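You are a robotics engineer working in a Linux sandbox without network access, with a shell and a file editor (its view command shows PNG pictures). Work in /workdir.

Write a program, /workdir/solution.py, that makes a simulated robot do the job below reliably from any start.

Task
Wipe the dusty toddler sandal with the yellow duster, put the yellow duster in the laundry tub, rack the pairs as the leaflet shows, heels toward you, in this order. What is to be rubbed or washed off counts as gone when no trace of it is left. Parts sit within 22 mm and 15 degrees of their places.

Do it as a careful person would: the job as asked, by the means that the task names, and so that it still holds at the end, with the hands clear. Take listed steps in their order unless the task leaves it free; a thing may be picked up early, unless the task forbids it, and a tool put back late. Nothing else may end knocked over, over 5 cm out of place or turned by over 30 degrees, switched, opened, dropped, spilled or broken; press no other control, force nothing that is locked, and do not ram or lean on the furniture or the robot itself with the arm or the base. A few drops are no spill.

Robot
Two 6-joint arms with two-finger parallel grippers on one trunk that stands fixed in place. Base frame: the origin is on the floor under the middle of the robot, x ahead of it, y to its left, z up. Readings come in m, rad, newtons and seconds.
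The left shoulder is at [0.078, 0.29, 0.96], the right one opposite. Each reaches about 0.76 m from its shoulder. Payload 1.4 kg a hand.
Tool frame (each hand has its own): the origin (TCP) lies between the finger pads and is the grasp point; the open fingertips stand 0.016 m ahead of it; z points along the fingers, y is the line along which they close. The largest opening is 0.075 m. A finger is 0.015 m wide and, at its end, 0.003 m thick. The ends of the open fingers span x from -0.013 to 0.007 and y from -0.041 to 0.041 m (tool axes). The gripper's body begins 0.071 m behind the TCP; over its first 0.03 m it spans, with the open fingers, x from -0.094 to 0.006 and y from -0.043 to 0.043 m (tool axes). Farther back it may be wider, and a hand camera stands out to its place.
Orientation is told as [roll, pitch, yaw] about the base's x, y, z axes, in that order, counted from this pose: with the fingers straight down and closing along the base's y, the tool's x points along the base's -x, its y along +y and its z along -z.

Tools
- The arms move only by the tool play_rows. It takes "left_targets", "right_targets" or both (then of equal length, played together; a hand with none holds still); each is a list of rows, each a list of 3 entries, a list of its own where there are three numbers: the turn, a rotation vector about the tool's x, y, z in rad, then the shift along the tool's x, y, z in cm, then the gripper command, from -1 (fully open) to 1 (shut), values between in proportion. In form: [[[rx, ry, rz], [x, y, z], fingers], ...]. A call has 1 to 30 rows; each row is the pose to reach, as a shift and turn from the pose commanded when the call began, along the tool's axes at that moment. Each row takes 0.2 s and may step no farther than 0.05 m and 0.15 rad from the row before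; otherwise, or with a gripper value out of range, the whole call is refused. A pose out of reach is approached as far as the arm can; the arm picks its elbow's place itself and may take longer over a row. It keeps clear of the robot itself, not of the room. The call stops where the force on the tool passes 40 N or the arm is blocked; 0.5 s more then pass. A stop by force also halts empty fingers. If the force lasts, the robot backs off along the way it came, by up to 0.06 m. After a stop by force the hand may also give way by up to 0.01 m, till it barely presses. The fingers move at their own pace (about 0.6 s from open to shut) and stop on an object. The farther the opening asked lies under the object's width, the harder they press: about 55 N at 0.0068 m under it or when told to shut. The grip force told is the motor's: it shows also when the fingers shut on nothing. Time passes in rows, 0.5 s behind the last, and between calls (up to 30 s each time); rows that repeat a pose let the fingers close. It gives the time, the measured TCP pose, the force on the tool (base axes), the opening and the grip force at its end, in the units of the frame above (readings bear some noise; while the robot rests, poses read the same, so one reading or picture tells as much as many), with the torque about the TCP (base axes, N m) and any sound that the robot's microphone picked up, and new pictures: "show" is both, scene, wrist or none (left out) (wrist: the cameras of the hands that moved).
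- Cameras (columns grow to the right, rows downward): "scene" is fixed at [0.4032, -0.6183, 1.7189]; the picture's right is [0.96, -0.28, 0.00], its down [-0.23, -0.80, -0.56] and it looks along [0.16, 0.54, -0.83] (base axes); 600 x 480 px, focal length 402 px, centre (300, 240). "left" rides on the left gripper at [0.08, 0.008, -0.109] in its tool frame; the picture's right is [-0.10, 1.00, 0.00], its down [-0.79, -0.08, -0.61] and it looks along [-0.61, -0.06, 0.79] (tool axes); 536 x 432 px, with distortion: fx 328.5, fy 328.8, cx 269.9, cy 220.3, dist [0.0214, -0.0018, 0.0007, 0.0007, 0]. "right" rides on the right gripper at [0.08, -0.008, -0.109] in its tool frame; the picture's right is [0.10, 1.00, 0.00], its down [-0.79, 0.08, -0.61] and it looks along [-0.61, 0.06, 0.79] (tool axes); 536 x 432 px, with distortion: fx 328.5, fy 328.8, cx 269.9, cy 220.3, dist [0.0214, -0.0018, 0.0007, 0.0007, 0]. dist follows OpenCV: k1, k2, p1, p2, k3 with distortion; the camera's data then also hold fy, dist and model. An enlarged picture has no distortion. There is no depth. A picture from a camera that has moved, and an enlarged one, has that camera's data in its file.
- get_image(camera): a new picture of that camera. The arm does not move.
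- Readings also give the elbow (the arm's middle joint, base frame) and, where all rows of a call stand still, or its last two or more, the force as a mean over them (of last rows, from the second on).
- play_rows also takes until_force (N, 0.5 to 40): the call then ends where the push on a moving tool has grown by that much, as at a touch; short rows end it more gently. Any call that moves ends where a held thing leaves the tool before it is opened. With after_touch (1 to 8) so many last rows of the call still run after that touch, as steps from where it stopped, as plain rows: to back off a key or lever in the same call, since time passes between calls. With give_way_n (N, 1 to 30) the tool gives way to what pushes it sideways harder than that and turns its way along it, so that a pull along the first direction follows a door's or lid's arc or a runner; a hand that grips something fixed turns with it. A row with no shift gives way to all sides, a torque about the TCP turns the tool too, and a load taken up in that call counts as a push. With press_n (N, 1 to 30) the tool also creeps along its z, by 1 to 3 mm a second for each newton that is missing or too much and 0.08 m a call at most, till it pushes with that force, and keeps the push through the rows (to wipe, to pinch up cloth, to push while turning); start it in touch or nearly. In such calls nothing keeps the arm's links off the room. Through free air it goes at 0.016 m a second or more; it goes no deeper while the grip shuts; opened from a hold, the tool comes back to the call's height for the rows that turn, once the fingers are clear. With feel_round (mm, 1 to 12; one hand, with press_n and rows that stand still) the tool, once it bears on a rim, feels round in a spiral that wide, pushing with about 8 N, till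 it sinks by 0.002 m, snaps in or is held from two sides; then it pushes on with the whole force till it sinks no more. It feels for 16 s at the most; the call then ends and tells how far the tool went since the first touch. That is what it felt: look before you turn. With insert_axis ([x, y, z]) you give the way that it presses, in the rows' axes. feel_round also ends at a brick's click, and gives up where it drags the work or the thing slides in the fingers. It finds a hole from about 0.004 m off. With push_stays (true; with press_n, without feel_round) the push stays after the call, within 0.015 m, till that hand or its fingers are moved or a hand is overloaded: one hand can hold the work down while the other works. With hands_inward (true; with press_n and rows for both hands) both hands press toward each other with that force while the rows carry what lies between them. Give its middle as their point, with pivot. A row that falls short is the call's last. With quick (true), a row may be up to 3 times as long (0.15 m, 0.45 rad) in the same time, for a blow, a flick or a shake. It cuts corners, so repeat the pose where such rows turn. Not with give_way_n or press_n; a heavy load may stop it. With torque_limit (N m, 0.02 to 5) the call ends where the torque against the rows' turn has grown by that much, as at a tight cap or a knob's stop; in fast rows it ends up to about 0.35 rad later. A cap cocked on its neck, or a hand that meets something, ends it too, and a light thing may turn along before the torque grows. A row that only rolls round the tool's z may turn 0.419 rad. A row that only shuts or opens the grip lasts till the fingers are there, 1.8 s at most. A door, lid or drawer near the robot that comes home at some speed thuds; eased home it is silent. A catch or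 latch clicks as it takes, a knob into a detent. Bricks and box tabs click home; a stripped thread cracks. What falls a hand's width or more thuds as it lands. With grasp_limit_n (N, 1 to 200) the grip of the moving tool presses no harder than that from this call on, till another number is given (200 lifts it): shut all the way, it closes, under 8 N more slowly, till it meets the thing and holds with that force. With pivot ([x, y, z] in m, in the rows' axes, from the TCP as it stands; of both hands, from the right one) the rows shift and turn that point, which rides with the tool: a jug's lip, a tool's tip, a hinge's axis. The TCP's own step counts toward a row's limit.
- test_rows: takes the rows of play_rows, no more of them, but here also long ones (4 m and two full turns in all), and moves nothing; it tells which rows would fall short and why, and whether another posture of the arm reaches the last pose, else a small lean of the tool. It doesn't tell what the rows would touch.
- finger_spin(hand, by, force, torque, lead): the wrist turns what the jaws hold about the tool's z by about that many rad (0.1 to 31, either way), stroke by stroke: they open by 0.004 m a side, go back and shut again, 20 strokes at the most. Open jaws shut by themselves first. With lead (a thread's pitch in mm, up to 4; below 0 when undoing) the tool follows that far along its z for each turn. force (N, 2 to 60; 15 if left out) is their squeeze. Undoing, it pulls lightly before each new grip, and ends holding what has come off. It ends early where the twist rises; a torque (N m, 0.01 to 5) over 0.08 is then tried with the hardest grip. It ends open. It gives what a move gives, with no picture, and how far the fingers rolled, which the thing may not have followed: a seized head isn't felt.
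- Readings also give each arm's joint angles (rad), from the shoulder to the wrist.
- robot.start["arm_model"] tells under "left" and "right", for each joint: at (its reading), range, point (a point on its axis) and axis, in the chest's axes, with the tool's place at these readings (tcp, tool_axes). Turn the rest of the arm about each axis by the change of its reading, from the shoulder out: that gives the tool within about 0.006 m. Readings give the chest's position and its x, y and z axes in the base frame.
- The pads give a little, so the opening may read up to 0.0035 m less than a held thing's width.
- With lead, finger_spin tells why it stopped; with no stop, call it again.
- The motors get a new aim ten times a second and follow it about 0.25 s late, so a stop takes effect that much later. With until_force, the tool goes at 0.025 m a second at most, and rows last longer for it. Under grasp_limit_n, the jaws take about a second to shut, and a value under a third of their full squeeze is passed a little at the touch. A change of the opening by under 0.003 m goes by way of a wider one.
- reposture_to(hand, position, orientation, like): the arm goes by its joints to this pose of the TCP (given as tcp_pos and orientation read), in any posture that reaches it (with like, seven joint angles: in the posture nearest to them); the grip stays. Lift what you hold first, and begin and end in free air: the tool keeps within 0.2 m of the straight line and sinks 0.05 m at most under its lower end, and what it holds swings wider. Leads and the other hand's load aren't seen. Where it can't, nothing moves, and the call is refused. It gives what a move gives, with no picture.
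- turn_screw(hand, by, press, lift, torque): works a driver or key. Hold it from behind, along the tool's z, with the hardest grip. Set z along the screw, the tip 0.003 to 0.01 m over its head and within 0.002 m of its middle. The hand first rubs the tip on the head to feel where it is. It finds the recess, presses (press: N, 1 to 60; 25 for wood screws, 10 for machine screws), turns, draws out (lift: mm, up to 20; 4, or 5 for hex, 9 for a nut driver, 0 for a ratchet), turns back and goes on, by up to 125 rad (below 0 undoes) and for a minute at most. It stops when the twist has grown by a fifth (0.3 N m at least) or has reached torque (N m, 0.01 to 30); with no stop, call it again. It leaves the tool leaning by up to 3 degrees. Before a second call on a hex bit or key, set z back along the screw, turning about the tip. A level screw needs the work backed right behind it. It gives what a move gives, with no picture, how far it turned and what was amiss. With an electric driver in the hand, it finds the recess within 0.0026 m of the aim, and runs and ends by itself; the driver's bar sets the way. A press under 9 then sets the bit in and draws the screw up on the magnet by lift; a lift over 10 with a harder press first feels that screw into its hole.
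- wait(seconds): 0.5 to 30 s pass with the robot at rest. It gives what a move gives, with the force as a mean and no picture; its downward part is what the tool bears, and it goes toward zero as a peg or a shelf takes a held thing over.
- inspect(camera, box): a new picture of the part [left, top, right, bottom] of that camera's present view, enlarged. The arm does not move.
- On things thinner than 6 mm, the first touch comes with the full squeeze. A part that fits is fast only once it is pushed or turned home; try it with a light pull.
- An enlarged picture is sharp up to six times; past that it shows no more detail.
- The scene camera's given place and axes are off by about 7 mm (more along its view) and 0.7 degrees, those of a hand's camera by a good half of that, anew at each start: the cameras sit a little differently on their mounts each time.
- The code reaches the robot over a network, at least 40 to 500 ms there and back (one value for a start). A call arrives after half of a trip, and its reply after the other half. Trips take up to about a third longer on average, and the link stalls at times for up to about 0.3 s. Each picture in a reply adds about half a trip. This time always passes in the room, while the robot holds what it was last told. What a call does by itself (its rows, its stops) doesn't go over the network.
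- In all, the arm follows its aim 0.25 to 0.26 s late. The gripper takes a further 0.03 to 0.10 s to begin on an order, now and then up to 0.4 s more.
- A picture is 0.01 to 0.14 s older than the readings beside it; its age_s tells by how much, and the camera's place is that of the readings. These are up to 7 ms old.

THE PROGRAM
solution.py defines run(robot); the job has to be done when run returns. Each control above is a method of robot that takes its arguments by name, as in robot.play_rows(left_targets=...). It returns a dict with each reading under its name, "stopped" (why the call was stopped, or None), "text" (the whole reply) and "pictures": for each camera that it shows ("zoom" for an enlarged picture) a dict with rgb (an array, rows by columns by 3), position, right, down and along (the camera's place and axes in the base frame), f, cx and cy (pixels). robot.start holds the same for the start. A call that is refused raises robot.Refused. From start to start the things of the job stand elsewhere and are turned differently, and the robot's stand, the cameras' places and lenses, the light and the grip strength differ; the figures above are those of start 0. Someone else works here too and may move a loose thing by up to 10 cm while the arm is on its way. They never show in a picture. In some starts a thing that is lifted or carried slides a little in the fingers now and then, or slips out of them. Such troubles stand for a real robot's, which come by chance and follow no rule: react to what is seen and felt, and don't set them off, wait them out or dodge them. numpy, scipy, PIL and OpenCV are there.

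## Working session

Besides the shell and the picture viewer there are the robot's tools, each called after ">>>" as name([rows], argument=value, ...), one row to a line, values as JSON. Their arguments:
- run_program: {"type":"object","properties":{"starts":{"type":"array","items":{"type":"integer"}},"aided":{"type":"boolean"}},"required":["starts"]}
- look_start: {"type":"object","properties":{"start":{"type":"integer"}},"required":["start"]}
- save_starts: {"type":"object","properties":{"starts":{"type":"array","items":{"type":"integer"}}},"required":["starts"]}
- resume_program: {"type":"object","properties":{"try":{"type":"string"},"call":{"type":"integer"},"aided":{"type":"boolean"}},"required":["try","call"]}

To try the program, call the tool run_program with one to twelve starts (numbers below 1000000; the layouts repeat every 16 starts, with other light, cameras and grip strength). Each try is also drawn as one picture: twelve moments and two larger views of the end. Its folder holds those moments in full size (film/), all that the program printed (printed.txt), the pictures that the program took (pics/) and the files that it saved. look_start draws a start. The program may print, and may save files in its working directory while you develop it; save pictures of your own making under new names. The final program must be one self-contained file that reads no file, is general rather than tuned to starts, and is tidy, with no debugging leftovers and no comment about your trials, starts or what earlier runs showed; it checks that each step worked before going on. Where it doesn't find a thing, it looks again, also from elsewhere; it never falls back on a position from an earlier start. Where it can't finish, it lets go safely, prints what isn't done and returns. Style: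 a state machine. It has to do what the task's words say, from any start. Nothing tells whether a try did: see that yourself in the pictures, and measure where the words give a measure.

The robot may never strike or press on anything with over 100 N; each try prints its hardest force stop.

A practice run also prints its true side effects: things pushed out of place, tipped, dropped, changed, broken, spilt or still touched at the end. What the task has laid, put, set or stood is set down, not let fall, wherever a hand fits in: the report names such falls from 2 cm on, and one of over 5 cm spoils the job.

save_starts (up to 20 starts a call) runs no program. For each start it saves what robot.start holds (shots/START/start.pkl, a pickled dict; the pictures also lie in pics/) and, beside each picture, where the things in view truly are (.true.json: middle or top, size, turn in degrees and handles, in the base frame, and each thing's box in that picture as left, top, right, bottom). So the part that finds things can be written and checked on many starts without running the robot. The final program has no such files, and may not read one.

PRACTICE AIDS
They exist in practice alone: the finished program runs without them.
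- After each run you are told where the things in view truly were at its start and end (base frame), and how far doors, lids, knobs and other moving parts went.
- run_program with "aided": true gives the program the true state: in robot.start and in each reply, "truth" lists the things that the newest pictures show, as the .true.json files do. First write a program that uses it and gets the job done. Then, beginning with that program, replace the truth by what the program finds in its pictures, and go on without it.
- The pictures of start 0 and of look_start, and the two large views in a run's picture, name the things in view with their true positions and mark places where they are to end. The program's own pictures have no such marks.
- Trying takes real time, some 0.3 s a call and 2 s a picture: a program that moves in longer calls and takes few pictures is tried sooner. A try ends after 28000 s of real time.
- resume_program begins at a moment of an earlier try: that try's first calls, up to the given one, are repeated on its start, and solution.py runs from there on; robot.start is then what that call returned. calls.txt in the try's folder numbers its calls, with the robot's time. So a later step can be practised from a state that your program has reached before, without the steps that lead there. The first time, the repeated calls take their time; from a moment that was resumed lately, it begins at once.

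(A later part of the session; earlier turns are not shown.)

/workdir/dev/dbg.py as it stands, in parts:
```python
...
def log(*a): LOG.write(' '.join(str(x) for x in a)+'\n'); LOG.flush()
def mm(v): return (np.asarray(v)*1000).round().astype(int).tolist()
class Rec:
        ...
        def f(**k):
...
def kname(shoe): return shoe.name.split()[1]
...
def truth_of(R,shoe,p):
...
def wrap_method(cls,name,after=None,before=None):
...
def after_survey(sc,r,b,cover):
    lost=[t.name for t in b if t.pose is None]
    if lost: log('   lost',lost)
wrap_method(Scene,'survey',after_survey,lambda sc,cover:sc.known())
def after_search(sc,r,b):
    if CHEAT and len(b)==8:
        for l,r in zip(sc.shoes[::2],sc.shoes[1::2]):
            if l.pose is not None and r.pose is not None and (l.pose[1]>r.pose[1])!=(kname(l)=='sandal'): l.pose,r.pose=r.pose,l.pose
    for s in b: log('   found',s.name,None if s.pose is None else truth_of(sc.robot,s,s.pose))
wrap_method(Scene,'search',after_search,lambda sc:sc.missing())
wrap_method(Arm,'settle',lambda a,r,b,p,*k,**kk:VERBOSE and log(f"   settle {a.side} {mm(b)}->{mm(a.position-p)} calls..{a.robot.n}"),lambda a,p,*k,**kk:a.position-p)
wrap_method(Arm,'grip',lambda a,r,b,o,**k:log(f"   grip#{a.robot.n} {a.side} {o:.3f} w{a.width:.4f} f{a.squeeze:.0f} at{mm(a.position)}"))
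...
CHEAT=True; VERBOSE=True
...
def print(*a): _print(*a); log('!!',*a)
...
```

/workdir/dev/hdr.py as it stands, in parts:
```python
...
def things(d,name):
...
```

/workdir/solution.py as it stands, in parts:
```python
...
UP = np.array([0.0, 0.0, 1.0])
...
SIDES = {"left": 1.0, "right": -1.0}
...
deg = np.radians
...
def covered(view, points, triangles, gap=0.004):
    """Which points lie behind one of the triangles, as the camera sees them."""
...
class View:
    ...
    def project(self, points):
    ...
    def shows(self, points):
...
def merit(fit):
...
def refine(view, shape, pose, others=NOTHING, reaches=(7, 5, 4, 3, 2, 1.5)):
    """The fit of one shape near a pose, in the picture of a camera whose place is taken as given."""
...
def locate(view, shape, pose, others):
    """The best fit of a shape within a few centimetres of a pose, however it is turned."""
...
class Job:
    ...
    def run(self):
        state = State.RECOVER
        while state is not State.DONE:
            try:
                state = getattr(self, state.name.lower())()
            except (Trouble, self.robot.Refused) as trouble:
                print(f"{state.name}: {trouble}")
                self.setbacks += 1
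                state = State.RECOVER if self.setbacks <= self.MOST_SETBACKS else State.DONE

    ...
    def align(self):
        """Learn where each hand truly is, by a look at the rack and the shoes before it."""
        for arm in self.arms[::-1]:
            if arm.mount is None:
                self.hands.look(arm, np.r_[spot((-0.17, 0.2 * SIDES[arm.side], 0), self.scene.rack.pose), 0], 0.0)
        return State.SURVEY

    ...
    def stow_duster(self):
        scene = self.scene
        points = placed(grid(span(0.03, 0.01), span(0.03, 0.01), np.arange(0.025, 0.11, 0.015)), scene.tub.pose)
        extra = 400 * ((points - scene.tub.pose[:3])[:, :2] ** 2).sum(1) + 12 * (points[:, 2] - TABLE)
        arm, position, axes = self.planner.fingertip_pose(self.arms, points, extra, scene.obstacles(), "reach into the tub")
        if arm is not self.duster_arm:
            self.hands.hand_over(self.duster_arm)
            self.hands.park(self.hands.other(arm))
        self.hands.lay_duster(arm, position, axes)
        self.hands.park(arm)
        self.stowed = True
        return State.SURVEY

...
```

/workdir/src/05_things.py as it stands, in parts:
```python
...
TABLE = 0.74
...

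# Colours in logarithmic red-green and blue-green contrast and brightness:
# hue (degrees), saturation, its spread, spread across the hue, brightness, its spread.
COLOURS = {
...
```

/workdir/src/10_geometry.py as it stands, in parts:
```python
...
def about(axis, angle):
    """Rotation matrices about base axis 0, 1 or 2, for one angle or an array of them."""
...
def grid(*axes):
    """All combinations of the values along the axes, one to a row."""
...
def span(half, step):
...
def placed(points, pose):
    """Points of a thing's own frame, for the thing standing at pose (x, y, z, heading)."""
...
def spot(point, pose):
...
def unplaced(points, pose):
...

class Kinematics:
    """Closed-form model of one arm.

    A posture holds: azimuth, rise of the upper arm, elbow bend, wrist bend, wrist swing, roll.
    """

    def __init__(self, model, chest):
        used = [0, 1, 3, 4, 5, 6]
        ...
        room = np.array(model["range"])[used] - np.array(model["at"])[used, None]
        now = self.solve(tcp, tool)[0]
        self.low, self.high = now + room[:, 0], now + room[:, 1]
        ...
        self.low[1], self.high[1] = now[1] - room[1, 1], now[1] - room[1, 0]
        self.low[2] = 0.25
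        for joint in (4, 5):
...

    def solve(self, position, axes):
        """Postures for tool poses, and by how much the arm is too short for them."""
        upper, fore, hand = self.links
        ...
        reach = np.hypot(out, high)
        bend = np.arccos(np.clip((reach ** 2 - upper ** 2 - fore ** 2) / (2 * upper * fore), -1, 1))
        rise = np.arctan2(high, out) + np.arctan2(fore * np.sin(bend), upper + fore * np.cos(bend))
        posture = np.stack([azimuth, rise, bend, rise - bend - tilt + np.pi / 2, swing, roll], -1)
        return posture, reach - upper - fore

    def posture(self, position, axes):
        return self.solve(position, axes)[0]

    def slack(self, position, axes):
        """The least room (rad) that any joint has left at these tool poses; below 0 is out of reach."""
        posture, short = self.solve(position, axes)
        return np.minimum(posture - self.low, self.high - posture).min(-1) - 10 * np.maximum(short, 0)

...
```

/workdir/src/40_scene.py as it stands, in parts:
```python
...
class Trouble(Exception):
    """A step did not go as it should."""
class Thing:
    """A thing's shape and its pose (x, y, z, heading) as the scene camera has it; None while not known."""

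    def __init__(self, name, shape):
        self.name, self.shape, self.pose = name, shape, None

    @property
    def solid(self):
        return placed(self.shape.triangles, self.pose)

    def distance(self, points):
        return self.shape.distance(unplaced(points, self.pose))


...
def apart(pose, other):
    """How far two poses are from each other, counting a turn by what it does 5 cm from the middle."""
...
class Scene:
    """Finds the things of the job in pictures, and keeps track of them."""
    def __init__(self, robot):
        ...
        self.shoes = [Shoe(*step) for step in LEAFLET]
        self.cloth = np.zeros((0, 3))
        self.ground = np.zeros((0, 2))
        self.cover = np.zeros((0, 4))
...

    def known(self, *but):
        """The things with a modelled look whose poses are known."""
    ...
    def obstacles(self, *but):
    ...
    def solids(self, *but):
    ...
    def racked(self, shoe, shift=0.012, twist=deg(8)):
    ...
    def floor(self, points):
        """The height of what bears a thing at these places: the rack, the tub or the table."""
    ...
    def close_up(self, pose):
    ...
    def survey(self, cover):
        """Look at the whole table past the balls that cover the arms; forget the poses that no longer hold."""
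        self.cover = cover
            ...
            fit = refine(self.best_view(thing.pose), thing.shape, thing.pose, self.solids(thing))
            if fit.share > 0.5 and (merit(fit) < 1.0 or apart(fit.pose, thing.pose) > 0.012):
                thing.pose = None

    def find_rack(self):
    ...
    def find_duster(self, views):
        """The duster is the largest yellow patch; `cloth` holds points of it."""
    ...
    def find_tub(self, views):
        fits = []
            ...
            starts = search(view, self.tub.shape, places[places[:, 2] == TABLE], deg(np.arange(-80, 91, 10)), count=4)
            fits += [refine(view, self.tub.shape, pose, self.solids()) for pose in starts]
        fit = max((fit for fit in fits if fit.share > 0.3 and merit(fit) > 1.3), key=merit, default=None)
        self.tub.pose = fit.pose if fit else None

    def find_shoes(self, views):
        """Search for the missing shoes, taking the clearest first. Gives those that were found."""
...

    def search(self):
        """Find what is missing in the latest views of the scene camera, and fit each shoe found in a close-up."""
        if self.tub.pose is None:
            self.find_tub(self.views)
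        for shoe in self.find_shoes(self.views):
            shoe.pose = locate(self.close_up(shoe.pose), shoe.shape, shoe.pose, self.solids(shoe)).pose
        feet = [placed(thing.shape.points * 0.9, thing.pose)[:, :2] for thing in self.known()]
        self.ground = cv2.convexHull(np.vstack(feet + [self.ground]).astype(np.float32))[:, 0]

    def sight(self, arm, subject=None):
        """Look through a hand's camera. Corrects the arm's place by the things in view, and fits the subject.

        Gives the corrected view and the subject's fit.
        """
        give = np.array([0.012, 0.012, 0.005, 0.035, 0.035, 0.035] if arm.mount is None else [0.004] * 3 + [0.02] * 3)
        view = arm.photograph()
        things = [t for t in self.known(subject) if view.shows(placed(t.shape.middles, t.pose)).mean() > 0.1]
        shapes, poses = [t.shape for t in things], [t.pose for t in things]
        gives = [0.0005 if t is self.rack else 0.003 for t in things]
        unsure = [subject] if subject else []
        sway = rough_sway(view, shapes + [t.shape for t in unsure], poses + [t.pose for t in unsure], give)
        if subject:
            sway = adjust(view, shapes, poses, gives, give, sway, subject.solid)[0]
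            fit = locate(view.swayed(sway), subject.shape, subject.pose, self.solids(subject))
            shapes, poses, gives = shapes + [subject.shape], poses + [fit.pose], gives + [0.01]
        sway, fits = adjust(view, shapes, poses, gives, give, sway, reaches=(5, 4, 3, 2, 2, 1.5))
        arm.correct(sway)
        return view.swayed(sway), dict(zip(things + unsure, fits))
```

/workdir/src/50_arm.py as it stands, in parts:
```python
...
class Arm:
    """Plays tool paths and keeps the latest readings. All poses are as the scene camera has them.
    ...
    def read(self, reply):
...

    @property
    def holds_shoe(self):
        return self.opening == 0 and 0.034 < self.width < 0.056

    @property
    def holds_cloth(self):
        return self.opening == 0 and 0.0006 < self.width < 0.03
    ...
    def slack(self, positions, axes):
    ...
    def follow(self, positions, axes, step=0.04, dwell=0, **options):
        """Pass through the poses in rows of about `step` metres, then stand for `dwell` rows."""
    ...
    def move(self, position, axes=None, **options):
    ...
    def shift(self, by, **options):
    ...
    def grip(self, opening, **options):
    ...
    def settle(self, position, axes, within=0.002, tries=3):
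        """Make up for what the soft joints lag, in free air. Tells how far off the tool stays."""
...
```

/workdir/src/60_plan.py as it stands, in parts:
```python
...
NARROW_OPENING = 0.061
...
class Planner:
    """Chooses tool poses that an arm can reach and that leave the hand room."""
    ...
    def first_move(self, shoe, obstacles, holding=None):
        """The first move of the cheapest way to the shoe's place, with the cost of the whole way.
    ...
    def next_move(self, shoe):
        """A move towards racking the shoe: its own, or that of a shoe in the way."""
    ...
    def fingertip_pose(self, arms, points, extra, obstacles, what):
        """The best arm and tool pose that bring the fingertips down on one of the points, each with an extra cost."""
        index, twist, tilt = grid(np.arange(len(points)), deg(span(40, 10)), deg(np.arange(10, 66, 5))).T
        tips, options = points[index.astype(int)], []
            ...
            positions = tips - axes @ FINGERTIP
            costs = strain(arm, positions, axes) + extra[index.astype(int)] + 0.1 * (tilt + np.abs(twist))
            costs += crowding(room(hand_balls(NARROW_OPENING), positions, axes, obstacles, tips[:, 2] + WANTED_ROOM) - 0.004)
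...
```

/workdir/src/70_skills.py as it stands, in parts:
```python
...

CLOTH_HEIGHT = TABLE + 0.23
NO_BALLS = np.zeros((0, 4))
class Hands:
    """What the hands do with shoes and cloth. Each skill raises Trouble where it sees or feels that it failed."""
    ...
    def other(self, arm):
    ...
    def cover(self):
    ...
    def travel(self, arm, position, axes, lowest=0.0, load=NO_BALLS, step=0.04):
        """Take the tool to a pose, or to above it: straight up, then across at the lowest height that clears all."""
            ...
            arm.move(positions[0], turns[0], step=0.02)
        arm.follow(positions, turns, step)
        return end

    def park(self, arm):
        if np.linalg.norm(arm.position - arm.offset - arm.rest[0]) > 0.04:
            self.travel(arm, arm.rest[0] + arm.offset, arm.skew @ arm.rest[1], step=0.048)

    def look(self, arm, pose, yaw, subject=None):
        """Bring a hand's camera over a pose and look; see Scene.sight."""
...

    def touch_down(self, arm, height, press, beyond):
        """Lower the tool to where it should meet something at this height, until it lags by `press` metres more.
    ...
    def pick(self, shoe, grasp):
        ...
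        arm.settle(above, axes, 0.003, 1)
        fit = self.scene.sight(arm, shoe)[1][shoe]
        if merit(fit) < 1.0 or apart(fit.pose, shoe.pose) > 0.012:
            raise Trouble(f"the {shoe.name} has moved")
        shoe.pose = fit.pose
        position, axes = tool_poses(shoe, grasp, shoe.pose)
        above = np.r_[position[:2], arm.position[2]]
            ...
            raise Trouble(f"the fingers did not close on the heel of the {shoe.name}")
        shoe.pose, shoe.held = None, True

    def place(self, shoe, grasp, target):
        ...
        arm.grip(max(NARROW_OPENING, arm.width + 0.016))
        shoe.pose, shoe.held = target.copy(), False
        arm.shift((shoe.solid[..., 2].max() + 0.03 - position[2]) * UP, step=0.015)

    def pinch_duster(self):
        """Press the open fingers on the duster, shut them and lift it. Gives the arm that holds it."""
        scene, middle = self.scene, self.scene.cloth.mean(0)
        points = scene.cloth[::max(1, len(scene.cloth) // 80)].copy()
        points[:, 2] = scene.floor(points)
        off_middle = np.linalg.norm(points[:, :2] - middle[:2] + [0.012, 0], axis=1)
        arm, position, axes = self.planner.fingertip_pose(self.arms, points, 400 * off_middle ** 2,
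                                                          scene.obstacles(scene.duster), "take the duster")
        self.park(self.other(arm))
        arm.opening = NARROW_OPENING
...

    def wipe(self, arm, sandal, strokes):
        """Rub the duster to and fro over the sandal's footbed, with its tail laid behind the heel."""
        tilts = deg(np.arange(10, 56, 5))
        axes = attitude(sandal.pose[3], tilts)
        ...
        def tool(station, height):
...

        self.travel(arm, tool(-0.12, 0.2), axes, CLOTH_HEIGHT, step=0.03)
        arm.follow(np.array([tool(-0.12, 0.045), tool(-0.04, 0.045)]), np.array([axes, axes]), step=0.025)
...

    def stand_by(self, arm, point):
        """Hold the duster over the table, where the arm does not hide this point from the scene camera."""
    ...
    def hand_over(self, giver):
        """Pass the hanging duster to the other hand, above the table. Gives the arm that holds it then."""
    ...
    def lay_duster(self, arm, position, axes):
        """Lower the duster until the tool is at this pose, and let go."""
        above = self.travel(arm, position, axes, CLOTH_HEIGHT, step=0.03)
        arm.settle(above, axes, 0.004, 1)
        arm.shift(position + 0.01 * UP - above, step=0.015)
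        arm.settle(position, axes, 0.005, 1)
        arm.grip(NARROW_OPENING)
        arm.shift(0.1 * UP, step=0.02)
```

```bash
cd /workdir; python3 - <<'E'
p='/workdir/src/10_geometry.py'; s=open(p).read()
s=s.replace('''    def solve(self, position, axes):
        """Postures for tool poses, and by how much the arm is too short for them."""''','''    def solve(self, position, axes):
        """The nearest postures to tool poses, and by how much the arm is too short for them."""''')
s=s.replace('''        bend = np.arccos(np.clip((reach ** 2 - upper ** 2 - fore ** 2) / (2 * upper * fore), -1, 1))
''','''        bend = np.arccos(np.clip((reach ** 2 - upper ** 2 - fore ** 2) / (2 * upper * fore), -1, np.cos(LEAST_BEND)))
''')
s=s.replace('''        return posture, reach - upper - fore

    def posture(self, position, axes):
        return self.solve(position, axes)[0]
''','''        return posture
''').replace("The nearest postures to tool poses, and by how much the arm is too short for them.","The postures for tool poses; for those that are too far, with the elbow at its straightest.")
s=s.replace("def solve(self","def posture(self").replace("now = self.solve(tcp, tool)[0]","now = self.posture(tcp, tool)").replace("self.low[2] = 0.25","self.low[2] = LEAST_BEND")
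s=s.replace('''; below 0 is out of reach."""
        posture, short = self.solve(position, axes)
        return np.minimum(posture - self.low, self.high - posture).min(-1) - 10 * np.maximum(short, 0)''','''; with none they are out of reach."""
        posture = self.posture(position, axes)
        return np.minimum(posture - self.low, self.high - posture).min(-1)''')
s=s.replace("class Kinematics:","LEAST_BEND = 0.25\n\n\nclass Kinematics:")
open(p,'w').write(s)

p='/workdir/src/40_scene.py'; s=open(p).read()
s=s.replace('''    """A thing's shape and its pose (x, y, z, heading) as the scene camera has it; None while not known."""

    def __init__(self, name, shape):
        self.name, self.shape, self.pose = name, shape, None
''','''    """A thing's shape and its pose (x, y, z, heading) as the scene camera has it; None while not known.

    `last_fit` is how it showed in the last survey. While it is `doubtful`, it needs a close look.
    """

    def __init__(self, name, shape):
        self.name, self.shape = name, shape
        self.put(None)

    def put(self, pose, doubtful=False):
        self.pose, self.doubtful, self.last_fit = pose, doubtful, None
''')
s=s.replace('''        self.cloth = np.zeros((0, 3))
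        self.ground''','''        self.sandal = self.shoes[DUSTY]
        self.cloth = np.zeros((0, 3))
        self.ground''')
s=s.replace("forget the poses that no longer hold","note the things that look changed")
s=s.replace('''            if fit.share > 0.5 and (merit(fit) < 1.0 or apart(fit.pose, thing.pose) > 0.012):
                thing.pose = None
''','''            if fit.share > 0.5:
                before = thing.last_fit or fit
                thing.doubtful |= merit(fit) < merit(before) - 0.5 or merit(fit) > 1.3 and apart(fit.pose, before.pose) > 0.012
                thing.last_fit = fit
        if self.tub.pose is None or self.tub.doubtful:
            self.find_tub(self.views)
''')
s=s.replace('''            fits += [refine(view, self.tub.shape, pose, self.solids()) for pose in starts]''','''            fits += [refine(view, self.tub.shape, pose, self.solids(self.tub)) for pose in starts]''')
s=s.replace("        self.tub.pose = fit.pose if fit else None\n","        self.tub.put(fit.pose if fit else self.tub.pose)\n")
s=s.replace("                    shoe.pose = fit.pose\n","                    shoe.put(fit.pose)\n")
a=s.index("    def search(self):"); b=s.index("    def sight(")
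s=s[:a]+'''    def search(self):
        """Find the missing shoes in the latest views of the scene camera, and fit each in a close-up."""
        for shoe in self.find_shoes(self.views):
            fit = locate(self.close_up(shoe.pose), shoe.shape, shoe.pose, self.solids(shoe))
            shoe.put(fit.pose, merit(fit) < 1.6 or fit.share < 0.6)

    def mark_ground(self):
        feet = [placed(thing.shape.points * 0.9, thing.pose)[:, :2] for thing in self.known()]
        self.ground = cv2.convexHull(np.vstack(feet + [self.ground]).astype(np.float32))[:, 0]

    def dust(self, view):
        """How much yellower than the bare footbed its rear and its front half are; None where they do not show."""
        def blueness(station, half_length, half_width):
            points = placed(grid(station + span(half_length, 0.001), span(half_width, 0.001), [0.0155]), self.sandal.pose)
            seen = view.shows(points) & ~covered(view, points, self.solids())
            at = view.project(points[seen])[0].round().astype(int)
            return np.mean(view.tones[at[:, 1], at[:, 0], :2] @ [-1, 1]) if seen.mean() > 0.4 else np.nan

        bare = np.fmax(blueness(-0.068, 0.002, 0.006), blueness(0.0, 0.003, 0.012))
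        dust = bare - np.array([blueness(-0.05, 0.01, 0.014), blueness(-0.024, 0.009, 0.014)])
        return None if np.isnan(dust).any() else dust

    def duster_in_tub(self, margin):
        inside = np.abs(unplaced(self.cloth, self.tub.pose)[:, :2]) < np.array([0.097, 0.09]) + margin
        return inside.all(1).mean() > 0.8

'''+s[b:]
s=s.replace('''        Gives the corrected view and the subject's fit.''','''        Gives the corrected view and the fits of the things.''')
open(p,'w').write(s)

p='/workdir/src/05_things.py'; s=open(p).read()
s=s.replace('''
# Colours in''','''DUSTY = 2

# Colours in''',1)
open(p,'w').write(s)

p='/workdir/src/60_plan.py'; s=open(p).read()
s=s.replace("deg(span(40, 10)), deg(np.arange(10, 66, 5))","deg(span(90, 10)), deg(np.arange(10, 66, 5))")
s=s.replace("extra[index.astype(int)] + 0.1 * (tilt + np.abs(twist))","extra[index.astype(int)] + 0.1 * tilt + 0.2 * np.abs(twist)")
open(p,'w').write(s)

p='/workdir/src/70_skills.py'; s=open(p).read()
s=s.replace("CLOTH_HEIGHT = TABLE + 0.23","CLOTH_HEIGHT = TABLE + 0.22")
s=s.replace('''        arm.follow(positions, turns, step)
        return end
''','''        arm.follow(positions, turns, step)
        return end if arm.slack(end, axes) > 0.02 else positions[-1]
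''')
s=s.replace('''        shoe.pose = fit.pose
        position, axes = tool''','''        shoe.put(fit.pose)
        position, axes = tool''')
s=s.replace('''            raise Trouble(f"the {shoe.name} has moved")
''','''            raise Trouble(f"the {shoe.name} has moved")
''').replace('''        fit = self.scene.sight(arm, shoe)[1][shoe]
''','''        fit, shoe.doubtful = self.scene.sight(arm, shoe)[1][shoe], True
''').replace("        shoe.put(fit.pose)\n        position","        shoe.pose = fit.pose\n        position")
s=s.replace("        shoe.pose, shoe.held = None, True\n","        shoe.put(None)\n        shoe.held = True\n")
s=s.replace("        shoe.pose, shoe.held = target.copy(), False\n","        shoe.put(target, doubtful=True)\n        shoe.held = False\n")
s=s.replace('''        points = scene.cloth[::max(1, len(scene.cloth) // 80)].copy()
        points[:, 2] = scene.floor(points)
        off_middle = np.linalg.norm(points[:, :2] - middle[:2] + [0.012, 0], axis=1)
        arm, position, axes = self.planner.fingertip_pose(self.arms, points, 400 * off_middle ** 2,
                                                          scene.obstacles(scene.duster), "take the duster")
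''','''        points = scene.cloth[::max(1, len(scene.cloth) // 80)]
        points = np.vstack([np.c_[points[:, :2], scene.floor(points) + rise] for rise in (0, 0.025, 0.05)])
        extra = 400 * ((points - middle + [0.012, 0, 0])[:, :2] ** 2).sum(1) + 80 * (points[:, 2] - scene.floor(points))
        arm, position, axes = self.planner.fingertip_pose(self.arms, points, extra, scene.obstacles(scene.duster), "take the duster")
''')
a=s.index("    def wipe(self"); b=s.index("        tilts = deg(")
s=s[:a]+'''    def wipe(self, arm, sandal, back, front):
        """Rub the duster to and fro between two stations of the sandal's footbed, its tail laid behind the heel."""
'''+s[b:]
a=s.index("        self.travel(arm, tool(-0.12, 0.2)"); b=s.index("    def stand_by")
s=s[:a]+'''        start = tool((back + front) / 2, 0.045)
        self.travel(arm, tool(-0.12, 0.2), axes, CLOTH_HEIGHT, step=0.03)
        arm.follow(np.array([tool(-0.12, 0.045), start]), np.array([axes, axes]), step=0.025)
        arm.settle(start, axes, 0.003, 2)
        self.touch_down(arm, tool(0, 0.02)[2], 0.008, 0.008)
        along, across = about(2, sandal.pose[3]).T[:2]
        lags = {back: -0.014, front: -0.003}
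        for end in [back, front] * 5 + [back]:
            drift = (tool(end, 0) - arm.position) @ across * across + (arm.position[2] - arm.aim[2] - 0.015) * UP
            arm.shift(((tool(end, 0) - arm.aim) @ along + lags[end]) * along + (0.4 * drift).clip(-0.003, 0.003), step=0.015)
            miss = tool(end, 0) - arm.position
            lags[end] = np.clip(lags[end] + 0.6 * miss @ along, -0.035, 0.008)
            log('   stroke', end, mm([miss @ along, miss @ across, arm.position[2] - tool(0, 0.02)[2], arm.position[2] - arm.aim[2]]), mm([lags[end]]))
            if arm.position[2] < tool(0, 0.011)[2]:
                break
        arm.move(arm.position + 0.03 * UP, step=0.015)
        arm.move(tool(-0.08, 0.2), step=0.025)

'''+s[b:]
s=s.replace('''        above = self.travel(arm, position, axes, CLOTH_HEIGHT, step=0.03)
        arm.settle(above, axes, 0.004, 1)
        arm.shift(position + 0.01 * UP - above, step=0.015)
        arm.settle(position, axes, 0.005, 1)
''','''        self.travel(arm, position, axes, CLOTH_HEIGHT, step=0.03)
        arm.move(position + 0.06 * UP, axes, step=0.015)
        arm.settle(position + 0.06 * UP, axes, 0.005, 1)
        arm.shift(-0.06 * UP, step=0.008)
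''').replace("        arm.shift(0.1 * UP, step=0.02)\n","        arm.move(position + 0.1 * UP - 0.03 * axes[:, 2] * [1, 1, 0], step=0.02)\n")
open(p,'w').write(s)
E
cat > src/80_job.py <<'E'
# ---------------------------------------------------------------- the job

class State(Enum):
    SURVEY = auto()
    CHOOSE = auto()
    SEARCH = auto()
    LOOK_AROUND = auto()
    ALIGN = auto()
    EXAMINE = auto()
    FETCH_DUSTER = auto()
    CHECK_DUST = auto()
    WIPE = auto()
    STOW_DUSTER = auto()
    APPROACH = auto()
    PICK = auto()
    PLACE = auto()
    RECOVER = auto()
    GIVE_UP = auto()
    DONE = auto()


class Job:
    """The state machine. Each state is the method of its name, which gives the next state."""

    MOST_SETBACKS = 12
    MOST_WIPES = 10

    def __init__(self, robot):
        self.robot = robot
        self.scene = Scene(robot)
        self.arms = [Arm(robot, side) for side in SIDES]
        self.planner = Planner(self.scene, self.arms)
        self.hands = Hands(self.scene, self.planner, self.arms)
        self.move, self.dusty = None, None
        self.setbacks, self.wipes, self.clean_looks = 0, 0, 0
        self.wiped, self.stowed, self.reviewed = False, False, False

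    def run(self):
        state = State.RECOVER
        while state is not State.DONE:
            try:
                state = getattr(self, state.name.lower())()
            except (Trouble, self.robot.Refused) as trouble:
                print(f"{state.name}: {trouble}")
                self.setbacks += 1
                state = State.RECOVER if self.setbacks <= self.MOST_SETBACKS else State.DONE

    @property
    def duster_arm(self):
        return next((arm for arm in self.arms if arm.holds_cloth), None)

    @property
    def free_arms(self):
        return [arm for arm in self.arms if not arm.holds_cloth and not arm.holds_shoe]

    def arm_for(self, pose):
        """The free arm that is best placed to look at a pose; that last used, if it is near enough."""
        return min(self.free_arms, key=lambda arm: abs(pose[1] - arm.kin.base[1]) - 0.25 * (not arm.parked))

    def lacking(self):
        """The things that the next step needs and whose places are not known."""
        scene = self.scene
        if self.duster_arm:
            needed = [scene.tub if self.wiped else scene.sandal]
        else:
            needed = [scene.tub, *scene.shoes] + [scene.duster] * (not self.stowed)
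        return [thing for thing in needed if thing.pose is None]

    def recover(self):
        for arm in self.arms:
            if arm.opening == 0:
                arm.grip(0.0)
            if arm in self.free_arms:
                if self.move and self.move.grasp.arm is arm:
                    self.move.shoe.held = False
                arm.opening = max(arm.opening, NARROW_OPENING)
                self.hands.park(arm)
            else:
                arm.shift(max(TABLE + 0.17 - arm.aim[2], 0) * UP, step=0.02)
        return State.SURVEY

    def survey(self):
        scene = self.scene
        scene.survey(self.hands.cover())
        self.note_duster()
        return State.CHOOSE

    def note_duster(self):
        scene = self.scene
        if self.duster_arm:
            scene.duster.pose = None
        elif self.wiped and scene.duster.pose is not None and scene.tub.pose is not None:
            self.stowed = scene.duster_in_tub(0.06 if self.stowed else 0.01)

    def choose(self):
        scene = self.scene
        if self.move and self.move.shoe.held:
            self.move = self.planner.first_move(self.move.shoe, scene.obstacles(), self.move.grasp)
            return State.PLACE
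        if self.lacking():
            return State.SEARCH
        scene.mark_ground()
        if any(arm.mount is None for arm in self.arms):
            return State.ALIGN
        if self.duster_arm:
            return State.STOW_DUSTER if self.wiped else State.CHECK_DUST
        if any(shoe.doubtful for shoe in scene.shoes):
            return State.EXAMINE
        if not self.stowed:
            return State.FETCH_DUSTER
        shoe = next((shoe for shoe in scene.shoes if not scene.racked(shoe)), None)
        if shoe:
            self.move, self.reviewed = self.planner.next_move(shoe), False
            return State.APPROACH
        if not self.reviewed:
            for shoe in scene.shoes:
                shoe.doubtful = self.reviewed = True
            return State.EXAMINE
        for arm in self.arms:
            self.hands.park(arm)
        return State.DONE

    def search(self):
        """Take the arms out of the scene camera's way and search its view."""
        if not all(arm.parked for arm in self.free_arms):
            for arm in self.free_arms:
                self.hands.park(arm)
            self.survey()
        self.scene.search()
        return State.LOOK_AROUND if self.lacking() else State.CHOOSE

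    def look_around(self):
        """Search with the hands' cameras, from one end of the table to the other."""
        scene = self.scene
        for side in (-0.45, -0.27, -0.09, 0.09, 0.27, 0.45):
            for ahead in (-0.19, -0.02):
                pose = np.r_[spot((ahead, side, 0.02), scene.rack.pose), 0]
                arm = self.arm_for(pose)
                if abs(pose[1] - arm.kin.base[1]) > 0.45:
                    continue
                view = self.hands.look(arm, pose, 0.0)[0]
                for shoe in scene.find_shoes([view]):
                    shoe.doubtful = True
                if scene.tub.pose is None:
                    scene.find_tub([view])
                if scene.duster.pose is None:
                    scene.find_duster([view])
                    self.note_duster()
                if not self.lacking():
                    return State.CHOOSE
        raise Trouble("not to be found: " + ", ".join(thing.name for thing in self.lacking()))

    def align(self):
        """Learn where each hand truly is, by a look at the rack and the shoes before it."""
        for arm in self.arms[::-1]:
            if arm.mount is None:
                self.hands.look(arm, np.r_[spot((-0.17, 0.2 * SIDES[arm.side], 0), self.scene.rack.pose), 0], 0.0)
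        return State.CHOOSE

    def examine(self):
        """Look at the doubtful shoes from nearby, the nearest first."""
        while doubtful := [shoe for shoe in self.scene.shoes if shoe.doubtful]:
            active = min(self.free_arms, key=lambda arm: arm.parked)
            shoe = min(doubtful, key=lambda shoe: np.linalg.norm(shoe.pose[:3] - active.position))
            self.hands.look_at(self.arm_for(shoe.pose), shoe)
        return State.SURVEY

    def fetch_duster(self):
        arm = self.hands.pinch_duster()
        self.hands.stand_by(arm, self.scene.sandal.pose[:3])
        return State.SURVEY

    def check_dust(self):
        """See where the sandal stands now and what dust is left. It is clean once two looks in a row show none."""
        scene, sandal = self.scene, self.scene.sandal
        self.hands.stand_by(self.duster_arm, sandal.pose[:3])
        scene.cover = self.hands.cover()
        view = scene.close_up(sandal.pose)
        fit = locate(view, sandal.shape, sandal.pose, scene.solids(sandal))
        sandal.put(fit.pose if merit(fit) > 1.5 else None)
        if sandal.pose is None:
            return State.SURVEY
        dust = scene.dust(view)
        log('   dust', dust, merit(fit), fit.share, truth_of(self.robot, sandal, sandal.pose))
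        self.dusty = np.ones(2, bool) if dust is None else dust > 0.035
        self.clean_looks = 0 if self.dusty.any() else self.clean_looks + 1
        self.wiped = self.clean_looks >= 2 or self.wipes >= self.MOST_WIPES
        return State.SURVEY if self.wiped else State.WIPE

    def wipe(self):
        rear, front = self.dusty | ~self.dusty.any()
        self.wipes += 1
        self.hands.wipe(self.duster_arm, self.scene.sandal, -0.062 if rear else -0.045, -0.026 if front else -0.04)
        return State.CHECK_DUST

    def stow_duster(self):
        scene = self.scene
        points = placed(grid(span(0.03, 0.01), span(0.03, 0.01), np.arange(0.025, 0.11, 0.015)), scene.tub.pose)
        extra = 400 * ((points - scene.tub.pose[:3])[:, :2] ** 2).sum(1) + 12 * (points[:, 2] - TABLE)
        arm, position, axes = self.planner.fingertip_pose(self.arms, points, extra, scene.obstacles(), "reach into the tub")
        if arm is not self.duster_arm:
            self.hands.hand_over(self.duster_arm)
            self.hands.park(self.hands.other(arm))
            return State.SURVEY
        self.hands.lay_duster(arm, position, axes)
        self.hands.park(arm)
        return State.SURVEY

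    def approach(self):
        shoe, grasp = self.move.shoe, self.move.grasp
        before = shoe.pose
        self.hands.look_at(grasp.arm, shoe, grasp.facing)
        return State.SURVEY if shoe.pose is None or apart(shoe.pose, before) > 0.012 else State.PICK

    def pick(self):
        self.hands.pick(self.move.shoe, self.move.grasp)
        return State.PLACE

    def place(self):
        self.hands.place(*self.move[:3])
        return State.EXAMINE


def run(robot):
    Job(robot).run()
E
python3 - <<'E'
p='/workdir/src/70_skills.py'; s=open(p).read()
s=s.replace('''        if np.linalg.norm(arm.position - arm.offset - arm.rest[0]) > 0.04:
''','''        if not arm.parked and not arm.holds_cloth and not arm.holds_shoe:
''')
s=s.replace('''    def touch_down(self''','''    def look_at(self, arm, shoe, facing=0.0):
        """Bring a shoe's pose up to date by a close look, from its heel or (facing pi) its toe if that can be."""
        view, fits = self.look(arm, shoe.pose, shoe.pose[3] + facing, shoe)
        shoe.put(fits[shoe].pose if merit(fits[shoe]) > 1.3 else None)

    def touch_down(self''')
open(p,'w').write(s)
p='/workdir/src/50_arm.py'; s=open(p).read()
s=s.replace('''    @property
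    def holds_shoe''','''    @property
    def parked(self):
        return np.linalg.norm(self.position - self.offset - self.rest[0]) < 0.04

    @property
    def holds_shoe''')
open(p,'w').write(s)
p='/workdir/dev/dbg.py'; s=open(p).read()
s=s.replace('''    lost=[t.name for t in b if t.pose is None]
    if lost: log('   lost',lost)
wrap_method(Scene,'survey',after_survey,lambda sc,cover:sc.known())''','''    lost=[f"{t.name} {merit(f):.1f}/{f.share:.1f}->{merit(t.last_fit):.1f}/{t.last_fit.share:.1f} {1000*apart(f.pose,t.last_fit.pose):.0f}" for t,d,f in b if t.doubtful and not d]
    if lost: log('   doubt',lost)
wrap_method(Scene,'survey',after_survey,lambda sc,cover:[(t,t.doubtful,t.last_fit) for t in sc.known()])''')
s=s.replace('''    if CHEAT and len(b)==8:
        for l,r in zip(sc.shoes[::2],sc.shoes[1::2]):
            if l.pose is not None and r.pose is not None and (l.pose[1]>r.pose[1])!=(kname(l)=='sandal'): l.pose,r.pose=r.pose,l.pose
''','')
s=s.replace("wrap_method(Arm,'settle'","""def cheat(job,*a):
    if CHEAT:
        for l,r in zip(job.scene.shoes[::2],job.scene.shoes[1::2]):
            if (l.pose[1]>r.pose[1])!=(kname(l)=='sandal'): (l.pose,l.doubtful),(r.pose,r.doubtful)=(r.pose,r.doubtful),(l.pose,l.doubtful); l.last_fit=r.last_fit=None
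def before_choose(job):
    if not job.lacking() and not hasattr(job,'cheated'): job.cheated=True; cheat(job)
wrap_method(Job,'choose',before=before_choose)
wrap_method(Arm,'settle'""")
open(p,'w').write(s)
E
dev/build.sh dbg dev/x_skipduster.py
cat > dev/x_skipduster.py <<'E'
def setup(job):
    job.wiped=job.stowed=True
    job.note_duster=lambda: None
E
dev/build.sh dbg dev/x_skipduster.py; python3 - <<'E'
import subprocess
print(subprocess.run('python3 -m pyflakes solution.py',shell=True,capture_output=True,text=True))
E
```

```text
1653 solution.py
1655 solution.py
CompletedProcess(args='python3 -m pyflakes solution.py', returncode=1, stdout='', stderr='
python3.13: No module named pyflakes\n')
```

```bash
cd /workdir && ls && ls src dev && wc -l src/*.py && cat dev/build.sh
```

```text
__pycache__
dev
pics
runs
shots
solution.py
src
start0
dev:
a.png
b.png
build.sh
colours.pkl
colours.py
data.py
dbg.py
e1.py
e2.py
e3.py
e4.py
e5.py
e6.py
e7.py
env.py
fit.pkl
fitshape.py
fitshape2.py
handerr.pkl
hdr.py
kin.py
lib0.py
m0.png
m12.png
m6.png
montage.py
mounts.pkl
shifts.pkl
show.py
t_dust.py
t_plan.py
t_survey.py
util.py
wipes.py
x_dusteronly.py
x_skipduster.py

src:
00_head.py
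05_things.py
10_geometry.py
20_shapes.py
30_vision.py
40_scene.py
50_arm.py
60_plan.py
70_skills.py
80_job.py
   19 src/00_head.py
   58 src/05_things.py
  127 src/10_geometry.py
  142 src/20_shapes.py
  254 src/30_vision.py
  255 src/40_scene.py
  132 src/50_arm.py
  152 src/60_plan.py
  205 src/70_skills.py
  225 src/80_job.py
 1569 total
#!/bin/bash
# build.sh            -> clean program;  build.sh dbg [extra.py] -> with logging
cd /workdir; cat src/*.py > solution.py
if [ "$1" = dbg ]; then cat dev/dbg.py >> solution.py; shift; for f in "$@"; do cat $f >> solution.py; done; fi
python3 -m py_compile solution.py && wc -l solution.py
```

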